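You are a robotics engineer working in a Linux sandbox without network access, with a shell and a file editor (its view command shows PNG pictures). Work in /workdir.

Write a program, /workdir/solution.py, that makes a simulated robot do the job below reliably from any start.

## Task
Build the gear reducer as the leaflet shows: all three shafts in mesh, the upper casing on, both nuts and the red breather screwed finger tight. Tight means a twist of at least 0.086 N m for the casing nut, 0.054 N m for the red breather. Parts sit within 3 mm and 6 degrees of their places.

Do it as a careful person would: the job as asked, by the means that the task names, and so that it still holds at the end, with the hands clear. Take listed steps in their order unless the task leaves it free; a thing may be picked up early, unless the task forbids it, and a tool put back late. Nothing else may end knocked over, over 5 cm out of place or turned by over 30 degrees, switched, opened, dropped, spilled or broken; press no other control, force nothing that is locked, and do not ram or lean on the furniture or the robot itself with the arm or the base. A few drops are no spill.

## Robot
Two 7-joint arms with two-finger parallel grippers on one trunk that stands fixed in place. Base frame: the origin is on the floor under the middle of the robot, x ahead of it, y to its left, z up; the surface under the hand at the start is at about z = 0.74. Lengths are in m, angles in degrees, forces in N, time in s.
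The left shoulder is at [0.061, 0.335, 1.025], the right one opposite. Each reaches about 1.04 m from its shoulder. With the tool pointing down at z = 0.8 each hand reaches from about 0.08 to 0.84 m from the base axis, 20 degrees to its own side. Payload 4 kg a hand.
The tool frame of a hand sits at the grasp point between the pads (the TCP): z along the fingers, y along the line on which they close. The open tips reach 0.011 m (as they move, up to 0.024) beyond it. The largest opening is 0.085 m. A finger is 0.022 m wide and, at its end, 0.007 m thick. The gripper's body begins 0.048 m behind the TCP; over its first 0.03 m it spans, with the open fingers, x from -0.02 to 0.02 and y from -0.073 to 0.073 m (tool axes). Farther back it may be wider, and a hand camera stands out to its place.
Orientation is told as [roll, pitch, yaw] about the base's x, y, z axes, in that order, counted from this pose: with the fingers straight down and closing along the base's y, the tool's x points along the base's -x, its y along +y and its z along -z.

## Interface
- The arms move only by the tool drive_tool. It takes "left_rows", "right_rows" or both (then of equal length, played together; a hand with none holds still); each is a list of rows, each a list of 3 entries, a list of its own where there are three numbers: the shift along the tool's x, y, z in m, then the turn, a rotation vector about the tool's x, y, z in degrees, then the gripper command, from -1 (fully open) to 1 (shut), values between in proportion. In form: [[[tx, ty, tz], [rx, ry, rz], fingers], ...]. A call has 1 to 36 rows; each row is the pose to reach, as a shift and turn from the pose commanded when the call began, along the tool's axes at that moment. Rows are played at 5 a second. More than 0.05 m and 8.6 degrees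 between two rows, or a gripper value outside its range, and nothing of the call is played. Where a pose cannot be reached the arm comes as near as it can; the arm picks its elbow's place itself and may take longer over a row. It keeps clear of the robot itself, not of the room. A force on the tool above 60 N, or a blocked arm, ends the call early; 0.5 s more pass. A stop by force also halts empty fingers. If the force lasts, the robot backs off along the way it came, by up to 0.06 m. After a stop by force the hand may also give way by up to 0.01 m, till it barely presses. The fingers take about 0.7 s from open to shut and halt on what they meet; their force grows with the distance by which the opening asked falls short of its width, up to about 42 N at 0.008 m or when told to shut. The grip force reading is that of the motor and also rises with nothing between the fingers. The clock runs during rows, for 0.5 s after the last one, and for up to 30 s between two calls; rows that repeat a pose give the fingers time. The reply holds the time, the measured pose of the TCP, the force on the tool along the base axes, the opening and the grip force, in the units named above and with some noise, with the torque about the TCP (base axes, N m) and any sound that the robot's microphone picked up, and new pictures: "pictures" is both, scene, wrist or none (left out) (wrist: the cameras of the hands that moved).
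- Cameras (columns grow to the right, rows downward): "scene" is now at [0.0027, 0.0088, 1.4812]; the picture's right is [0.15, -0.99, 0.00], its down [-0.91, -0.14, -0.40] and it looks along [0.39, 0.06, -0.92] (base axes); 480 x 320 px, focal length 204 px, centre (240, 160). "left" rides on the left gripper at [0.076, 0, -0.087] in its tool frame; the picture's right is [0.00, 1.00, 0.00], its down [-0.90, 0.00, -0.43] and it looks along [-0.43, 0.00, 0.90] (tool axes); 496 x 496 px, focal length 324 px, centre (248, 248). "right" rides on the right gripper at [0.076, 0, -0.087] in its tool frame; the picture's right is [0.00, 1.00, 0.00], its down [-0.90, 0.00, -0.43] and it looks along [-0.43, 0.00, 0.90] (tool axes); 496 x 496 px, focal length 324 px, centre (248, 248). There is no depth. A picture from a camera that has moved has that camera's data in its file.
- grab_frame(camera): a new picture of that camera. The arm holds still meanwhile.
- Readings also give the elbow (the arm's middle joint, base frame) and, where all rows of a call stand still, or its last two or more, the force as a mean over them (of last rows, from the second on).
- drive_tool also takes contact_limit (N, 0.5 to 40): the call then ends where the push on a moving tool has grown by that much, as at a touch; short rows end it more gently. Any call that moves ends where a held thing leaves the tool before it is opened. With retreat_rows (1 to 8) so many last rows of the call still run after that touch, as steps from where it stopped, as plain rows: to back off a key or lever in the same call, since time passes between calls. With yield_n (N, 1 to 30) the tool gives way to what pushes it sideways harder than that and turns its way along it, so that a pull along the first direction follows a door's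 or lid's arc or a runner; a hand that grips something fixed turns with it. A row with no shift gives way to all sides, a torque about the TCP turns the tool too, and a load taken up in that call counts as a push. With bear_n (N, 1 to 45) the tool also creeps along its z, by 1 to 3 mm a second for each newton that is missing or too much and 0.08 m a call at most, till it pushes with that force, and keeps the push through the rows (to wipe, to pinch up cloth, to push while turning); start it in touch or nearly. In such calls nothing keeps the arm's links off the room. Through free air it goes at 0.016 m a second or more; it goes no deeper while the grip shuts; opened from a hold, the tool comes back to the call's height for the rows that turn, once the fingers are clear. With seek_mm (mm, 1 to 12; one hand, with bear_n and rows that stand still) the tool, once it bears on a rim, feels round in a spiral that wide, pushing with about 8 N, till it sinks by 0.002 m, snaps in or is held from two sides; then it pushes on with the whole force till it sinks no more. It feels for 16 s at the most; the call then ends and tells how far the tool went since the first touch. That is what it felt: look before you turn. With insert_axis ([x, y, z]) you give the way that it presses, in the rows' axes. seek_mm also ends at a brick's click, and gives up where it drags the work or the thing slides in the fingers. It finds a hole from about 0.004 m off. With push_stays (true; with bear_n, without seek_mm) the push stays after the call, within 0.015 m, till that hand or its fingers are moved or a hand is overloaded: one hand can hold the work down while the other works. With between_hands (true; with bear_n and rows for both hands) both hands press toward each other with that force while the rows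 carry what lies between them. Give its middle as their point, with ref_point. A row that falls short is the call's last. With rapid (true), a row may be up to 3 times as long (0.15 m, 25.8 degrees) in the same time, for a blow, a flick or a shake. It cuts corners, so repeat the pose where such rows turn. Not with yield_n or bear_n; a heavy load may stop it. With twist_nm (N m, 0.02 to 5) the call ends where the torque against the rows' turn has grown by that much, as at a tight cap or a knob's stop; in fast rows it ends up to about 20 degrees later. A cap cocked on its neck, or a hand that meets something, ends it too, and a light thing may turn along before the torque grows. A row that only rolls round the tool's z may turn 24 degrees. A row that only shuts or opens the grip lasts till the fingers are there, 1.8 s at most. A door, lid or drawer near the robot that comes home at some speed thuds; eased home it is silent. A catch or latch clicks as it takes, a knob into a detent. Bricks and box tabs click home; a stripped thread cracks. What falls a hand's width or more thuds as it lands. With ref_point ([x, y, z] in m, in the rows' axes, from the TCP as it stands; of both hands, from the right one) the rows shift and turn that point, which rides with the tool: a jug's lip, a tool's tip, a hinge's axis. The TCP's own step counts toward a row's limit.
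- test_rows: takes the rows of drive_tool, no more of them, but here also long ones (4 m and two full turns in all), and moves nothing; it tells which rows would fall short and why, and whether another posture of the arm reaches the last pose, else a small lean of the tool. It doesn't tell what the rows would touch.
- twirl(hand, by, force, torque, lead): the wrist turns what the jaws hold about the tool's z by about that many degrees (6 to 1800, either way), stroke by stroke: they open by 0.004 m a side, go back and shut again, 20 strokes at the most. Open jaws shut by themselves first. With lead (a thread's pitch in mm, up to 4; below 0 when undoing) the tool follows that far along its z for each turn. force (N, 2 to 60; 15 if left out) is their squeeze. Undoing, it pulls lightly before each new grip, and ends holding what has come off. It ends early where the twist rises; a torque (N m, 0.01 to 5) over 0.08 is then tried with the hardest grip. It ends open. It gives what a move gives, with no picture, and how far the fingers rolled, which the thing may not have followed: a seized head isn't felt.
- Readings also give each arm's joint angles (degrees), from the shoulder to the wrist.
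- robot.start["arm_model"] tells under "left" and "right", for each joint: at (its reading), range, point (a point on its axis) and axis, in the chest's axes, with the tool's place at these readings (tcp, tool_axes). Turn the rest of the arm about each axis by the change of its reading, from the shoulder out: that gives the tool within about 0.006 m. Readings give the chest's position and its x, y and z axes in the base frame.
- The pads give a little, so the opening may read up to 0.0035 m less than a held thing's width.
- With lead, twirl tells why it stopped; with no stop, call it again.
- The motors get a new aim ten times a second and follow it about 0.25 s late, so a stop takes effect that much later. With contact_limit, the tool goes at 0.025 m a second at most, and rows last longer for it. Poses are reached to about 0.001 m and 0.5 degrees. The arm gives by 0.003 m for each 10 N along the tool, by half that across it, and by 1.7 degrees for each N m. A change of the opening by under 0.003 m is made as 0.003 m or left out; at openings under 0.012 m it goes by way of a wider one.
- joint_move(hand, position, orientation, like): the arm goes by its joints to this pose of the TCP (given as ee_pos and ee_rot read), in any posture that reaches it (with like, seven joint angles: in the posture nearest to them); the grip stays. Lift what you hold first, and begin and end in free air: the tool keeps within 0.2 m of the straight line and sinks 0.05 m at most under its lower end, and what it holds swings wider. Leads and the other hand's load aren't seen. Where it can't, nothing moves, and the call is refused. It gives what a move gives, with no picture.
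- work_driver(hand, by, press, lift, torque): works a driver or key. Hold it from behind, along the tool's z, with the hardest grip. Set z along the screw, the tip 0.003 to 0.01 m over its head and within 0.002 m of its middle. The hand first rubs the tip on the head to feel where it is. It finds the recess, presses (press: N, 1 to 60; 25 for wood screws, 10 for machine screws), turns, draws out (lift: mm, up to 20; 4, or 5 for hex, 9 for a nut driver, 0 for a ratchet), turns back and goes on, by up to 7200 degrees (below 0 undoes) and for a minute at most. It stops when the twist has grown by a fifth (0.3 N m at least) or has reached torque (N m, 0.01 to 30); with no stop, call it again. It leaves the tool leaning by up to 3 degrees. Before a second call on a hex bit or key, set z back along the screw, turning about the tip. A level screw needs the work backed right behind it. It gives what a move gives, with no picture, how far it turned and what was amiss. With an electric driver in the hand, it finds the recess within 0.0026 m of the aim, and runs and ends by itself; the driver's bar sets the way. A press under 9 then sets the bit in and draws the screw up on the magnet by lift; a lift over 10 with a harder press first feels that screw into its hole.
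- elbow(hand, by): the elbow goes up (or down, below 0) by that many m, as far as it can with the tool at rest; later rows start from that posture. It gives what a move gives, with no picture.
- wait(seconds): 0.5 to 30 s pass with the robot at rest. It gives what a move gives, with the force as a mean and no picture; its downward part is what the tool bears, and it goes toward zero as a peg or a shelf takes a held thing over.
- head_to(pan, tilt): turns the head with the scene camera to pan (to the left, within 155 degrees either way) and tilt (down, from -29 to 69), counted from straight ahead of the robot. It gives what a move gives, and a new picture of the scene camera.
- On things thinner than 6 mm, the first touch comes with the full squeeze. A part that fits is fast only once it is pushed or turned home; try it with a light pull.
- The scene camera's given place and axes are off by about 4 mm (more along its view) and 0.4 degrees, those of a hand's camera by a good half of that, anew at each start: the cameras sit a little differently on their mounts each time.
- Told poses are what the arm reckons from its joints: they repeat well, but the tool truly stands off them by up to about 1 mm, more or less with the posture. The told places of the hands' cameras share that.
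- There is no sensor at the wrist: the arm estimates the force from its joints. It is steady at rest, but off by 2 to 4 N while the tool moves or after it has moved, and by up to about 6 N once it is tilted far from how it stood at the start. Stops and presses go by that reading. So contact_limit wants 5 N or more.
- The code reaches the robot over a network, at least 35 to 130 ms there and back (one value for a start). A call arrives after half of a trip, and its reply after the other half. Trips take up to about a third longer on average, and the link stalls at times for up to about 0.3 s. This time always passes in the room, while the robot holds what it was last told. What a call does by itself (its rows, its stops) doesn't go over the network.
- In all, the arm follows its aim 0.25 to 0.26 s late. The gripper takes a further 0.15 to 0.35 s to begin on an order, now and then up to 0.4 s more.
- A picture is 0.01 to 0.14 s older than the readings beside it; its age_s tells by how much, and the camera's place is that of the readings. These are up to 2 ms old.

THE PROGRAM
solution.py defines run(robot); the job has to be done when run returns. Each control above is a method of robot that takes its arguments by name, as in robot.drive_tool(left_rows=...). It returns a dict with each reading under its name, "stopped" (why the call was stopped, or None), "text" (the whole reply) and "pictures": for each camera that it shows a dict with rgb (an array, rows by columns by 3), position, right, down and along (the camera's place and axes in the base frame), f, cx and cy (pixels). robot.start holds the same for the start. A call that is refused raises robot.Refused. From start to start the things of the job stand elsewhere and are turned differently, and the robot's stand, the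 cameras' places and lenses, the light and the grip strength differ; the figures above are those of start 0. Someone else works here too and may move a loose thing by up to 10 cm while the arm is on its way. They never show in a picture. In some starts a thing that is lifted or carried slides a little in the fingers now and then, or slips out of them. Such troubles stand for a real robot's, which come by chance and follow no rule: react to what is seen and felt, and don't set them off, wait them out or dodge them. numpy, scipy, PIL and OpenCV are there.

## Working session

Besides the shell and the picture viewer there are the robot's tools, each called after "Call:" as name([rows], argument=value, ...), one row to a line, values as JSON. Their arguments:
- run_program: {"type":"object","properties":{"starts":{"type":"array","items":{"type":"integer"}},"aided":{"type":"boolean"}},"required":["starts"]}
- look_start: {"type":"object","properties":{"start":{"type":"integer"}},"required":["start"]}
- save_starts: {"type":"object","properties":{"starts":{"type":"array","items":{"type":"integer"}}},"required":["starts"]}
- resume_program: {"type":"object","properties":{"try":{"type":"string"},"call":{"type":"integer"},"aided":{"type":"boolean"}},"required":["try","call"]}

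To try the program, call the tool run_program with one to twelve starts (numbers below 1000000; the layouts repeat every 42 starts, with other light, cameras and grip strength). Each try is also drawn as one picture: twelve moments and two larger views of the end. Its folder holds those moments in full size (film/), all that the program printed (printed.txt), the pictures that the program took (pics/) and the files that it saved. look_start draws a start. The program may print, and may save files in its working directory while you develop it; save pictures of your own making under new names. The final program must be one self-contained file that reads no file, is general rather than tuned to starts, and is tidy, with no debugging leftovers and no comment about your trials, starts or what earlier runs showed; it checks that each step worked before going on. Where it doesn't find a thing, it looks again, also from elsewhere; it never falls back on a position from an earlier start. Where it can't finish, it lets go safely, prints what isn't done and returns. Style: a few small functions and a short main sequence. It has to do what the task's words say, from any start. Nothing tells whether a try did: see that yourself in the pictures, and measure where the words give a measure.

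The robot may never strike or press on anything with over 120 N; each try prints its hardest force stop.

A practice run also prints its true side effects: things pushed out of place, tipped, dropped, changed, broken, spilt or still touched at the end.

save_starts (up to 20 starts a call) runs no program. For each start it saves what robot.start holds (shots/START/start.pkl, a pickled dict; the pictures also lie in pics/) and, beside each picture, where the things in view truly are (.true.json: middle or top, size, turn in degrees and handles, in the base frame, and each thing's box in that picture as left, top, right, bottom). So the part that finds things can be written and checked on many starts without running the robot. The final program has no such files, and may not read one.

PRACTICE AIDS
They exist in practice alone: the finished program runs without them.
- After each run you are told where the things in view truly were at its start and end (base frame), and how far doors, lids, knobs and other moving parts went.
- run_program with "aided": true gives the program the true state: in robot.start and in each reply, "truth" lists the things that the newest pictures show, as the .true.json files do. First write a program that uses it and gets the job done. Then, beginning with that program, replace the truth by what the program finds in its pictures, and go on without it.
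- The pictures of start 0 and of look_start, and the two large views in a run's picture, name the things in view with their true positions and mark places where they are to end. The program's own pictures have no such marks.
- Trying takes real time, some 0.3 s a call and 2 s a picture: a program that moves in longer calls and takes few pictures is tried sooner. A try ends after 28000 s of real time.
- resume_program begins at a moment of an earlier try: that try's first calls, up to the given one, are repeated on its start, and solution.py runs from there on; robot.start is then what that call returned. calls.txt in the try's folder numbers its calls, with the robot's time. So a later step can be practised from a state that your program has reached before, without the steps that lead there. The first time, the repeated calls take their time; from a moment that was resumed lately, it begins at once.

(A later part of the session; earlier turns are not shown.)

```bash
cd /workdir && ls . src dev runs && wc -l src/*.py dev/*.py && cat src/a_geom.py src/b_shape.py
```

```text
.:
dev
pics
runs
shots
solution.py
src
start0

dev:
aided.py
ba.py
base.py
build.py
cal0.npy
cals.pkl
col.py
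core.py
f1.py
f2.py
f3.py
f4.py
hooks.py
lib.py
m.png
m2.png
main1.py
main2.py
models.py
mont.py
pk.py
r1.py
sheet.py
sheet0.png
sheet10.png
sheet20.png
t1.py
t2.py
t3.py
t4.py
t_ik.py
tab.py
tri.py
vm.py

runs:
002_start1
004_start0
005_start0
006_start0
007_start20
007_start3
007_start7
008_start0
009_start0
010_start0
011_start0

src:
a_geom.py
b_shape.py
c_parts.py
d_sight.py
f_arm.py
g_plan.py
h_steps.py
   91 src/a_geom.py
   85 src/b_shape.py
   94 src/c_parts.py
  118 src/d_sight.py
  128 src/f_arm.py
   98 src/g_plan.py
  235 src/h_steps.py
   50 dev/aided.py
   43 dev/ba.py
   66 dev/base.py
    3 dev/build.py
   16 dev/col.py
   87 dev/core.py
   16 dev/f1.py
   34 dev/f2.py
   36 dev/f3.py
   17 dev/f4.py
   35 dev/hooks.py
   24 dev/lib.py
   12 dev/main1.py
   17 dev/main2.py
   59 dev/models.py
   14 dev/mont.py
   16 dev/pk.py
   12 dev/r1.py
   10 dev/sheet.py
    8 dev/t1.py
    7 dev/t2.py
    7 dev/t3.py
   16 dev/t4.py
    9 dev/t_ik.py
   10 dev/tab.py
   37 dev/tri.py
   15 dev/vm.py
 1525 total
"""Builds the gear reducer: three shafts, the upper casing, two nuts and the breather."""
import functools
import itertools
from dataclasses import dataclass, field

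import cv2
import numpy as np
from scipy.spatial import ConvexHull
from scipy.spatial.transform import Rotation

MM = 0.001
DEG = np.pi / 180
BENCH = 0.74
X, Y, Z = np.eye(3)
DOWN = np.diag([-1.0, 1.0, -1.0])
norm = np.linalg.norm


# ---------------------------------------------------------------- poses

def unit(v):
    return np.asarray(v, float) / max(norm(v), 1e-12)


def rot(vector):
    return Rotation.from_rotvec(vector).as_matrix()


def rotvec(matrix):
    return Rotation.from_matrix(np.array(matrix)).as_rotvec()


def wrap(angle, period=2 * np.pi):
    return (angle + period / 2) % period - period / 2


def pose(p=(0, 0, 0), R=np.eye(3)):
    T = np.eye(4)
    T[:3, :3], T[:3, 3] = R, p
    return T


def inv(T):
    return pose(-T[:3, :3].T @ T[:3, 3], T[:3, :3].T)


def place(T, points):
    return np.asarray(points, float) @ T[:3, :3].T + T[:3, 3]


def shifted(T, by):
    return pose(T[:3, 3] + by, T[:3, :3])


def turned(T, by, about=None):
    """T turned by a rotation vector in the outer axes, about a point (its own origin if none)."""
    about = T[:3, 3] if about is None else about
    return pose(about + rot(by) @ (T[:3, 3] - about), rot(by) @ T[:3, :3])


def swing(a, b):
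    """The least rotation vector that takes direction a to direction b."""
    cross = np.cross(a, b)
    return unit(cross) * np.arctan2(norm(cross), np.dot(a, b))


def frame(y, z):
    """Axes with this y, and z as near to the given one as it can be."""
    x = unit(np.cross(y, z))
    return np.column_stack([x, unit(y), np.cross(x, unit(y))])


def nudged(T, step):
    return pose(T[:3, 3] + step[:3], rot(step[3:6]) @ T[:3, :3])


def difference(A, B):
    """The step, a shift and a rotation vector, that nudges B to A."""
    return np.r_[A[:3, 3] - B[:3, 3], rotvec(A[:3, :3] @ B[:3, :3].T)]


def levelled(T):
    """T with its z pointing straight up."""
    return turned(T, swing(T[:3, 2], Z))


def gap(A, B):
    """Distance and angle between two poses."""
    return norm(A[:3, 3] - B[:3, 3]), norm(rotvec(A[:3, :3].T @ B[:3, :3]))


# ---------------------------------------------------------------- shapes

def box(xs, ys, zs):
    return np.array(list(itertools.product(xs, ys, zs)), float)


def ring(radius, z, x=0.0, y=0.0, sides=32, phase=0.0):
    a = np.arange(sides) * 2 * np.pi / sides + phase
    return np.column_stack([x + radius * np.cos(a), y + radius * np.sin(a), np.full(sides, z)])


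def drum(radius, zs, x=0.0, y=0.0, sides=32):
    return np.vstack([ring(radius, z, x, y, sides) for z in zs])


def slab(outline, ys):
    """An outline in x and z, drawn out along y."""
    return np.array([(x, y, z) for x, z in outline for y in ys], float)


class Shape:
    """A thing made of convex solids, each a colour and its corners in mm, and of rims drawn on it.

    A rim is a ring of points on a face with the sign of that face's normal along z.
    """

    def __init__(self, solids, rims=(), step=1.5 * MM):
        self.colours = [colour for colour, _ in solids]
        self.corners = [np.asarray(points) * MM for _, points in solids]
        hulls = [ConvexHull(points) for points in self.corners]
        planes = [np.unique(hull.equations.round(7), axis=0) for hull in hulls]
        self.planes = np.vstack(planes)
        self.first = np.cumsum([0] + [len(p) for p in planes[:-1]])
        self.middles = np.array([points.mean(0) for points in self.corners])
        lines = [(*line, k) for k, hull in enumerate(hulls) for line in self._creases(hull)]
        lines += [(a * MM, b * MM, side * Z, side * Z, -1)
                  for points, side in rims for a, b in zip(points, np.roll(points, 1, 0))]
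        rows = []
        for a, b, n1, n2, k in lines:
            count = max(1, round(norm(b - a) / step))
            rows += [(*(a + (b - a) * (i + 0.5) / count), *unit(b - a), *n1, *n2, k) for i in range(count)]
        rows = np.array(rows)
        inside = self.depths(rows[:, :3]) < 0.05 * MM
        inside[np.arange(len(rows)), rows[:, 12].astype(int)] = False
        rows = rows[~inside.any(1) | (rows[:, 12] < 0)]
        self.points, self.tangents, self.n1, self.n2 = np.split(rows[:, :12], 4, axis=1)
        bend = np.sum(self.n1 * self.n2, 1)
        self.sharp = (bend < np.cos(25 * DEG)) | (rows[:, 12] < 0)
        self.radius, self.low, self.high = norm(self.points, axis=1).max(), self.points.min(0), self.points.max(0)

    @staticmethod
    def _creases(hull):
        for i, neighbours in enumerate(hull.neighbors):
            for k, j in enumerate(neighbours):
                n1, n2 = hull.equations[i, :3], hull.equations[j, :3]
                if j > i and n1 @ n2 < 0.99999:
                    yield *hull.points[np.delete(hull.simplices[i], k)], n1, n2

    def depths(self, points):
        """How far each point is outside each solid (below 0: inside)."""
        return np.maximum.reduceat(points @ self.planes[:, :3].T + self.planes[:, 3], self.first, axis=1)

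    def near_line(self, eye, points):
        """Whether a line from the eye to any of the points passes through the sphere round this shape."""
        rays = points - eye
        t = np.clip(-rays @ eye / np.sum(rays ** 2, 1), 0, 1)
        return norm(eye + rays * t[:, None], axis=1).min() < self.radius

    def hides(self, eye, points, grown):
        """Which points this shape, grown by that much, hides from the eye."""
        a = (self.planes[:, :3] @ eye + self.planes[:, 3] - grown).astype(np.float32)
        b = (points @ self.planes[:, :3].T + self.planes[:, 3] - grown).astype(np.float32)
        t = a / np.where(a == b, 1e-12, a - b)
        enter = np.where(a > 0, np.where(b > 0, 2, t), 0)
        leave = np.where((a <= 0) & (b > 0), t, 1)
        return (np.maximum.reduceat(enter, self.first, 1) < np.minimum.reduceat(leave, self.first, 1)).any(1)

    def edges(self, eye):
        """Indices of the edge points that show from the eye."""
        front1 = np.sum((eye - self.points) * self.n1, 1) > 0
        front2 = np.sum((eye - self.points) * self.n2, 1) > 0
        index = np.flatnonzero((front1 != front2) | (self.sharp & front1))
        return index[~self.hides(eye, self.points[index], -0.15 * MM)]
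```

```bash
cd /workdir && cat src/c_parts.py src/d_sight.py
```

```text
# ---------------------------------------------------------------- the parts (mm)

STUDS = (100, -100)
SEATS = {"output": 37, "counter": -8, "pinion": -53}
SPLIT, STUD_TOP, BOSS, VENT_X, VENT_Z = 54, 31, 22, 14, 47.8
BOTH = (-1, 1)


def lower_casing():
    """Origin in the split plane, midway between the studs; x towards the output end."""
    solids = [("steel", box((-134, 134), (-59.8, 59.8), (-53, -43.4))),
              ("green", box((-96, 91.3), (-44, 44), (-43.4, -38.4)))]
    solids += [("green", box(xs, (-19.2, 19.2), (-38.4, 0))) for xs in ((-82, -76.4), (73, 79))]
    seats = sorted(SEATS.values())
    walls = [-82, *[x + s * 13.5 for x in seats for s in BOTH], 79]
    lips = [-72, *[x + s * 8 for x in seats for s in BOTH], 56]
    for s in BOTH:
        solids += [("green", box((s * 114.9, -82 if s < 0 else 79), (-14.8, 14.8), (-10.6, 0))),
                   ("steel", drum(4.6, (0, STUD_TOP), s * STUDS[0])),
                   ("green", box((-82, 79), (s * 19.2, s * 28.3), (-38.4, -12)))]
        for i in range(0, 8, 2):
            a, b = walls[i:i + 2]
            outline = [(a, 0), (b, 0), (min(b + 9, 79), -12), (max(a - 9, -82), -12)]
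            solids += [("green", slab(outline, (s * 19.2, s * 28.3))),
                       ("green", box(lips[i:i + 2], (s * 29.8, s * 32.3), (-7, 0.4)))]
    return Shape(solids, step=3 * MM)


def upper_casing():
    """Origin and axes as those of the lower casing, once it is on."""
    hood = [(x + r * np.cos(a), r * np.sin(a) + 1.1 * (0 < a < 3))
            for x, r in ((-55, 24.5), (-8.9, 38.75), (37.7, 38.75)) for a in np.linspace(0, np.pi, 17)]
    sides = [(-71.4, 0), (-71.4, 13.4), (-66.4, 18.4), (50.2, 18.4), (55.2, 13.4), (55.2, 0)]
    solids = [slab(hood, (-23.75, 23.75)), slab(sides, (-33, 33)), drum(10.4, (30, VENT_Z), VENT_X),
              np.vstack([drum(13.9, (0, 7.5), x) for x in STUDS]), *[drum(11.8, (7.5, BOSS), x) for x in STUDS]]
    holes = [ring(5.7, BOSS, x) for x in STUDS] + [ring(5.7, VENT_Z, VENT_X)]
    return Shape([("green", s) for s in solids], [(hole, 1) for hole in holes], step=2 * MM)


def gear(colour, teeth, side, phase=0.0):
    zs, pitch = (2.1 * side, 15.9 * side), 1.25 * teeth
    flank = ((pitch - 3.6, 2.2 if teeth > 12 else 1.8), (pitch - 0.4, 1.9), (pitch + 2.25, 0.65))
    tooth = np.array([(x, s * y, z) for x, y in flank for s in BOTH for z in zs])
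    turns = np.arange(teeth) * 2 * np.pi / teeth + phase
    return [(colour, drum(pitch - 3.15, zs, sides=24))] + [(colour, tooth @ rot(Z * a).T) for a in turns]


def shaft(gears, end=None):
    """Origin midway between the bearings, z along the axis, the long end towards -z."""
    solids = [drum(12.85, (s * 20.4, s * 27.7)) for s in BOTH] + [drum(7, (-20.4, 20.4), sides=24)]
    solids += [drum(4.8, (-27.7, -end), sides=24)] if end else []
    seals = [(ring(r, s * 27.7), s) for s in BOTH for r in (7, 10.5)]
    return Shape([("steel", s) for s in solids] + gears, seals)


def breather():
    """Origin under the hexagon, z towards the cap."""
    return Shape([("red", drum(4.45, (-7, 0))), ("red", drum(10.9, (0, 8.8), sides=6)),
                  ("steel", drum(6, (8.8, 11.85))),
                  ("red", np.vstack([drum(9.85, (11.85, 16)), ring(6.65, 18.85)]))], step=MM)


def tip_reach(width):
    """How far the finger tips reach beyond the TCP at an opening, both in m."""
    return np.sqrt(0.0575 ** 2 - (width / 2 - 0.0055) ** 2) - 0.033


@functools.cache
def hand_shape(width, wrist=False):
    """The gripper at an opening in whole mm, with or without the wrist and its camera, in the tool's axes."""
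    y, t = width / 2, tip_reach(width * MM) / MM
    solids = [box((-20, 20), (-38, 38), (-78, -48)), drum(44, (-150, -78), sides=12)]
    if wrist:
        solids += [drum(48, (-350, -150), sides=12), box((40, 80), (-45, 45), (-160, -120)),
                   slab(((40, -120), (40, -100), (88, -80), (95, -120)), (-22, 22))]
    for s in BOTH:
        pad = [(k * x, z) for k in BOTH for x, z in ((11, t - 37.5), (11, t - 3), (8, t))]
        solids += [slab(pad, (s * y, s * (y + 7.5))),
                   box((-7.5, 7.5), (s * (y + 7.5), s * (y + 14)), (t - 40, t - 5))]
        for half, ends in ((19.5, ((y + 7.5, t - 44), (12.7, -77))), (13.5, ((y + 25, t - 51), (y + 7.5, t - 44))),
                           (13.5, ((y + 25, t - 51), (62, -85), (31, -85)))):
            solids += [np.vstack([drum(7, (-half, half), s * a, b, sides=8)[:, [2, 0, 1]] for a, b in ends])]
    return Shape([("black", s) for s in solids], step=4 * MM)


LOWER, UPPER, BREATHER = lower_casing(), upper_casing(), breather()
SHAFTS = {"output": shaft(gear("gold", 24, 1), 58),
          "counter": shaft(gear("steel", 24, 1) + gear("steel", 12, -1, -7.5 * DEG)),
          "pinion": shaft(gear("steel", 12, 1), 55.8)}
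NUT = Shape([("steel", drum(9.4, (-4.8, 4.8), sides=6))], [(ring(5.9, s * 4.8), s) for s in BOTH], step=MM)
BLOCK = Shape([("white", box((-25, 25), (-22, 22), (-11.5, 0)))], [(ring(5.6, 0), 1)])
REST = Shape([("wood", box((-105, 105), (-34, 34), (0, 4)))]
             + [("wood", box((-105, 105), (s * 19.5, s * 28.5), (4, 36))) for s in BOTH], step=3 * MM)

# ---------------------------------------------------------------- fitting shapes to pictures

FREE, LEVEL = (20, 20, 20, 30, 30, 30), (20, 20, 20, 0.05, 0.05, 30)


def camera_pose(picture):
    u, _, vt = np.linalg.svd(np.column_stack([picture["right"], picture["down"], picture["along"]]))
    return pose(picture["position"], u @ vt)


class View:
    """A picture with the pose of its camera, and the things (shape, pose) known to be in the way."""

    def __init__(self, picture, told, mount=np.eye(4), blockers=()):
        self.told, self.mount, self.blockers = told, mount, list(blockers)
        self.rgb, self.f = picture["rgb"], picture["f"]
        self.centre = np.array([picture["cx"], picture["cy"]]) - 0.5
        self.size = np.array(self.rgb.shape[1::-1])
        r, g, b = cv2.split(cv2.GaussianBlur(self.rgb.astype(np.float32), (0, 0), 0.7))
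        channels = np.dstack([(r + g + b) / 3, 2 * g - r - b, r - b])
        self.slopes = [cv2.Scharr(channels, -1, i, 1 - i) / 32 for i in (1, 0)]

    @property
    def T(self):
        return self.told @ self.mount

    @property
    def eye(self):
        return self.T[:3, 3]

    def pixels(self, points):
        q = place(inv(self.T), points)
        return q[..., :2] / np.maximum(q[..., 2:], MM) * self.f + self.centre

    def on_plane(self, pixels, z):
        rays = np.insert((np.asarray(pixels) - self.centre) / self.f, 2, 1, axis=-1) @ self.T[:3, :3].T
        return self.eye + rays * (z - self.eye[2]) / np.minimum(rays[..., 2:], -0.01)

    def shows(self, points, others=()):
        """Which points lie in the picture with nothing in front of them."""
        uv = self.pixels(points)
        free = np.all((uv > 3) & (uv < self.size - 4), axis=1)
        for shape, T in [*self.blockers, *others]:
            if free.any() and shape.near_line(place(inv(T), self.eye), place(inv(T), points[free])):
                free[free] = ~shape.hides(place(inv(T), self.eye), place(inv(T), points[free]), 0.2 * MM)
        return free

    def edges_of(self, shape, T, others=()):
        index = shape.edges(place(inv(T), self.eye))
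        return index[self.shows(place(T, shape.points[index]), others)]

    def match(self, points, tangents, sigma):
        """For each edge point: the nearest edge's offset, its weight, and how the point's shift changes it."""
        uv = self.pixels(points)
        along = self.pixels(points + tangents * 0.1 * MM) - uv
        n = along[:, ::-1] * (1, -1) / np.maximum(norm(along, axis=1, keepdims=True), 1e-9)
        steps = np.arange(-np.ceil(2.5 * sigma) - 1, np.ceil(2.5 * sigma) + 2)
        grid = (uv[:, None] + steps[:, None] * n[:, None]).astype(np.float32)
        gx, gy = [cv2.remap(g, grid, None, cv2.INTER_LINEAR) for g in self.slopes]
        across = norm(gx * n[:, 0, None, None] + gy * n[:, 1, None, None], axis=2)
        parallel = (across ** 2 / (np.sum(gx ** 2 + gy ** 2, 2) + 1e-6))[:, 1:-1]
        low, mid, high = across[:, :-2], across[:, 1:-1], across[:, 2:]
        offset = steps[1:-1] + np.clip(0.5 * (low - high) / np.minimum(low - 2 * mid + high, -1e-6), -0.5, 0.5)
        weight = (mid >= low) * (mid > high) * mid ** 2 / (mid ** 2 + 36) * parallel ** 3
        weight = weight * np.exp(-0.5 * (offset / sigma) ** 2)
        best = np.arange(len(uv)), weight.argmax(1)
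        q = place(inv(self.T), points)
        rate = np.column_stack([n, -np.sum(n * q[:, :2], 1) / q[:, 2]]) * self.f / q[:, 2:] @ self.T[:3, :3].T
        return offset[best], weight[best], rate


def stiffness(slack, axes=np.eye(3)):
    """The pull that keeps a pose within this slack (three mm, three degrees) along these axes."""
    both = np.kron(np.eye(2), axes)
    return both @ np.diag((np.array(slack) * np.repeat((MM, DEG), 3)) ** -2.0) @ both.T


def refine(shape, T, views, slack=FREE, sigmas=(4, 3, 2, 1.5, 1, 1), others=(), axes=np.eye(3)):
    """The pose near T at which the shape's edges lie on those of the pictures, and how well in each (0 to 1)."""
    start, seen_at, pull = T, None, stiffness(slack, axes)
    for sigma in sigmas:
        if seen_at is None or np.any(np.array(gap(T, seen_at)) > (1.5 * MM, 2 * DEG)):
            seen_at, indices = T, [view.edges_of(shape, T, others) for view in views]
        H, b = pull.copy(), -pull @ difference(T, start)
        scores = np.zeros(len(views))
        for k, (view, index) in enumerate(zip(views, indices)):
            if len(index) > 10:
                points = place(T, shape.points[index])
                offset, weight, rate = view.match(points, shape.tangents[index] @ T[:3, :3].T, sigma)
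                J = np.hstack([rate, np.cross(points - T[:3, 3], rate)])
                H += (J.T * weight) @ J / sigma ** 2
                b += (J.T * weight) @ offset / sigma ** 2
                scores[k] = weight.mean()
        T = nudged(T, np.linalg.solve(H, b))
    return T, scores


def fit_mount(views, T):
    """The true seat of a camera on its hand, the lower casing's pose and the score, from views of the casing."""
    seat, height = np.zeros(6), T[2, 3]
    for sigma in (6, 6, 5, 4, 4, 3, 3, 2, 2, 1.5, 1, 1, 1):
        H = np.zeros((12, 12))
        H[:6, :6], H[6:, 6:] = stiffness((100, 100, 0.02, 0.001, 0.001, 30)), stiffness((5, 5, 5, 1, 1, 1))
        b, weights = np.r_[0, 0, H[2, 2] * (height - T[2, 3]), np.zeros(9)], []
        for view in views:
            view.mount = nudged(np.eye(4), seat)
            index = view.edges_of(LOWER, T)
            points = place(T, LOWER.points[index])
            offset, weight, rate = view.match(points, LOWER.tangents[index] @ T[:3, :3].T, sigma)
            R = view.T[:3, :3]
            J = np.hstack([rate, np.cross(points - T[:3, 3], rate), -rate @ R, -np.cross(points - view.eye, rate) @ R])
            H += (J.T * weight) @ J / sigma ** 2
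            b += (J.T * weight) @ offset / sigma ** 2
            weights.append(weight.mean())
        step = np.linalg.solve(H, b)
        T, seat = nudged(T, step), seat + step[6:]
    return nudged(np.eye(4), seat), T, min(weights)
```

```bash
cd /workdir && cat src/f_arm.py src/g_plan.py
```

```text
# ---------------------------------------------------------------- the arms

OPEN = 0.085
POSTURE = np.radians([0, 45, -45, 85, 30, 80, 0])


class Failed(Exception):
    """A step did not work."""


def lean_and_yaw(R):
    lean = swing(-Z, R[:, 2])
    upright = rot(-lean) @ R @ DOWN
    return lean, np.arctan2(upright[1, 0], upright[0, 0])


def downward(yaw):
    return rot(Z * yaw) @ DOWN


def backed(T, by):
    """A tool pose drawn back along the fingers."""
    return shifted(T, -T[:3, 2] * by)


class Arm:
    """One arm: its last readings, its kinematics and its moves."""

    def __init__(self, robot, side):
        self.robot, self.side, self.sign = robot, side, 1 if side == "left" else -1
        self.read(robot.start)
        model, chest = robot.start["arm_model"][side], np.array(robot.start["chest position"])
        self.zero, self.limits = np.radians(model["at"]), np.radians(model["range"])
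        self.axes, self.pivots = np.array([unit(a) for a in model["axis"]]), model["point"] + chest
        self.rest = pose(model["tcp"] + chest, self.T[:3, :3])
        self.lens = inv(self.T) @ camera_pose(robot.start["pictures"][side])
        self.mount, self.opening = np.eye(4), OPEN

    def read(self, reply):
        angles = Rotation.from_euler("xyz", reply[self.side + "_ee_rot"], degrees=True)
        self.T = self.aim = pose(reply[self.side + "_ee_pos"], angles.as_matrix() @ DOWN)
        self.joints, self.width = np.radians(reply[self.side + "_joint angles"]), reply[self.side + "_width"]
        self.force, self.reply = np.array(reply[self.side + "_wrist_force"]), reply

    def forward(self, joints):
        """The tool's places, axes and Jacobians for rows of joint angles."""
        R, t = np.tile(np.eye(3), (len(joints), 1, 1)), np.zeros((len(joints), 3))
        axes, pivots = [], []
        for axis, pivot, angles in zip(self.axes, self.pivots, (joints - self.zero).T):
            axes.append(R @ axis)
            pivots.append(R @ pivot + t)
            R = R @ rot(np.outer(angles, axis))
            t = pivots[-1] - R @ pivot
        p, axes = R @ self.rest[:3, 3] + t, np.array(axes)
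        J = np.concatenate([np.cross(axes, p - np.array(pivots)), 0.3 * axes], axis=2)
        return p, R @ self.rest[:3, :3], J.transpose(1, 2, 0)

    def solve(self, poses):
        """Joint angles for tool poses, and the angle left to the nearest limit (below 0: out of reach)."""
        poses = np.array(poses)
        joints = np.tile(POSTURE, (len(poses), 1))
        for k in range(40):
            p, R, J = self.forward(joints)
            error = np.hstack([poses[:, :3, 3] - p, 0.3 * rotvec(poses[:, :3, :3] @ R.transpose(0, 2, 1))])
            ease = np.array([1, 1, 1, 1, 1, 1, 0.01]) * 0.02 * 0.8 ** k + 1e-5
            b = np.einsum("nij,ni->nj", J, error) + ease * (POSTURE - joints)
            step = np.linalg.solve(J.transpose(0, 2, 1) @ J + np.diag(ease + 3e-4), b[..., None])[..., 0]
            joints += step / np.maximum(1, abs(step).max(1, keepdims=True) / 0.4)
            joints[:, 3], joints[:, 6] = np.maximum(joints[:, 3], 0.1), wrap(joints[:, 6])
        spare = np.minimum(joints - self.limits[:, 0], self.limits[:, 1] - joints)
        spare[:, 3] = np.minimum(spare[:, 3], joints[:, 3] - 15 * DEG)
        return joints, np.minimum(spare.min(1), abs(joints[:, 5]) - 12 * DEG) - (norm(error, axis=1) > 2 * MM)

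    def path(self, A, B, step=0.035, turn=8 * DEG):
        """Poses from A to B that keep off the shoulder and turn the way round that the last joint allows."""
        (lean, yaw), (lean_b, yaw_b) = lean_and_yaw(A[:3, :3]), lean_and_yaw(B[:3, :3])
        spin, length = wrap(yaw_b - yaw), gap(A, B)[0]
        if abs(spin) > 10 * DEG or length > 0.1:
            wanted = self.sign * (self.joints[6] - self.solve([B])[0][0, 6])
            spin = wanted + wrap(spin - wanted)
        count = int(max(length / step, (abs(spin) + norm(lean_b - lean)) / turn)) + 1
        shares = np.arange(1, count + 1) / count
        points = A[:3, 3] + np.outer(shares, B[:3, 3] - A[:3, 3])
        out = points[:, :2] - self.pivots[0, :2]
        nearest = min(0.36, *[norm(T[:2, 3] - self.pivots[0, :2]) for T in (A, B)]) if length > 0.1 else 0
        points[:, :2] += out * np.maximum(nearest / norm(out, axis=1, keepdims=True) - 1, 0)
        return [pose(p, rot(lean + (lean_b - lean) * k) @ downward(yaw + spin * k)) for p, k in zip(points, shares)]

    def drive(self, poses, **options):
        """Plays the poses; says whether the last was reached."""
        fingers = float(np.clip(1 - 2 * self.opening / OPEN, -1, 1))
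        while poses:
            steps = [inv(self.aim) @ T for T in poses[:36]]
            count = next((k for k, T in enumerate(steps) if gap(np.eye(4), T)[1] > 160 * DEG), len(steps))
            rows = [[T[:3, 3].tolist(), (rotvec(T[:3, :3]) / DEG).tolist(), fingers] for T in steps[:count]]
            self.read(self.robot.drive_tool(**{self.side + "_rows": rows}, **options))
            last, poses = poses[count - 1], poses[count:]
            if self.reply["stopped"] or np.any(np.array(gap(self.T, last)) > (5 * MM, 3 * DEG)):
                return False
            if "bear_n" not in options:
                self.aim = nudged(last, 0.25 * difference(self.T, last))
        return True

    def go(self, *targets, **speed):
        poses = [self.aim]
        for target in targets:
            poses += self.path(poses[-1], target, **speed)
        if not self.drive(poses[1:] + poses[-1:]):
            raise Failed(f"the {self.side} arm did not get where it was sent")

    def feel(self, target, limit=10, step=4 * MM):
        """Moves gently to the target or to a touch; gives the distance that is left."""
        self.drive(self.path(self.aim, target, step, 3 * DEG), contact_limit=limit)
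        return gap(self.T, target)[0]

    def fingers(self, opening):
        self.opening = opening
        self.drive([self.aim] * 3)

    def picture(self):
        self.drive([self.aim], pictures="wrist")
        hand = hand_shape(round(self.width / MM)), self.T
        return View(self.reply["pictures"][self.side], self.T @ self.lens, self.mount, [hand])

    def facing(self, point, R, distance):
        """The tool pose with these axes from which the camera has the point in the middle of its picture."""
        return pose(point - R @ (self.lens[:3, 3] + self.lens[:3, 2] * distance), R)

# ---------------------------------------------------------------- grips and ways

HOVER = 0.045
PLAY = 0.012


@dataclass(eq=False)
class Part:
    """A thing on the bench: its shape, the angle after which it looks the same, and where it was last seen."""
    name: str
    shape: Shape
    period: float = 0.0
    T: np.ndarray = None
    fitted: bool = False


@dataclass
class Grip:
    T: np.ndarray
    width: float


def pinches(point, across, width, depth, leans=(0,)):
    """Grips that close along `across` with the tips `depth` beyond the point, leaning about that line."""
    axes = [rot(across * lean * DEG) @ frame(s * across, -Z) for lean in leans for s in BOTH]
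    return [Grip(pose(point + R[:, 2] * (depth - tip_reach(width)), R), width) for R in axes]


def lean_of(T):
    return np.arccos(np.clip(-T[2, 2], -1, 1))


def hand_at(T, width):
    return hand_shape(round(width / MM), True), T


def clearance(body, obstacles, floor=BENCH):
    """How far a (shape, pose) keeps from the obstacles and from the bench."""
    shape, T = body
    points = place(T, shape.points)
    least = points[:, 2].min() - floor
    for other, U in obstacles:
        for solid, near in ((other, place(inv(U), points)), (shape, place(inv(T) @ U, other.points))):
            near = near[np.all((near > solid.low - 0.02) & (near < solid.high + 0.02), axis=1)]
            if len(near):
                least = min(least, solid.depths(near).min())
    return least


def travel(job, arm, target, load=None):
    """Up, over and down to the target, no higher than the hand and its load (part, pose in the hand) need."""
    obstacles = job.obstacles(load[0] if load else None)

    def free(T):
        bodies = [hand_at(T, max(arm.opening, arm.width))] + ([(load[0].shape, T @ load[1])] if load else [])
        return all(clearance(body, obstacles) > 0.012 for body in bodies)

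    for height in np.arange(min(arm.T[2, 3], target[2, 3]), 1.1, 0.012):
        ends = [shifted(T, Z * max(height - T[2, 3], 0)) for T in (arm.T, target)]
        if all(free(T) for T in arm.path(*ends, 0.02, 12 * DEG)[::-1]):
            break
    arm.go(*ends, target)


def best_plan(job, part, T, grips, goals):
    """The easiest (arm, grip, tool pose at the goal) that takes a part from T to one of goals(pose in the hand)."""
    pairs = [(grip, target) for grip in grips if lean_of(grip.T) < 62 * DEG for target in goals(inv(grip.T) @ T)]
    options = []
    for arm in job.arms if pairs else ():
        poses = [U for grip, target in pairs
                 for U in (grip.T, lookout(grip.T), backed(grip.T, 0.09), target, shifted(target, Z * 0.06))]
        spare = arm.solve(poses)[1].reshape(len(pairs), -1).min(1)
        options += [(lean_of(grip.T) + lean_of(target) + 2 * max(20 * DEG - room, 0) - 0.05 * room
                     + 0.2 * gap(grip.T, target)[0] - 0.3 * arm.sign * T[1, 3], arm, grip, target)
                    for (grip, target), room in zip(pairs, spare) if room > 0]
    obstacles = job.obstacles(part)
    for _, arm, grip, target in sorted(options, key=lambda option: option[0]):
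        poses = (grip.T, backed(grip.T, HOVER / 2), lookout(grip.T), target)
        if all(clearance(hand_at(U, grip.width + PLAY), obstacles, BENCH - MM) > 1.5 * MM for U in poses):
            return arm, grip, target
    return None


def lookout(T):
    """Where the camera is about straight above what the tool at T would hold."""
    return pose(place(T, Z * 0.02), downward(lean_and_yaw(T[:3, :3])[1])) @ pose((-0.06, 0, -0.09))


def spun(goal, held, spins):
    """Tool poses that bring a held part to the goal, turned about its own axis by these angles."""
    return [goal @ pose(R=rot(Z * spin)) @ inv(held) for spin in spins]


def most_upright(goal, held):
    """As spun, for the one turn that leaves the tool the most upright."""
    down, fingers = goal[:3, :3].T @ -Z, held[:3, :3].T @ Z
    return spun(goal, held, [np.arctan2(down[1], down[0]) - np.arctan2(fingers[1], fingers[0])])
```

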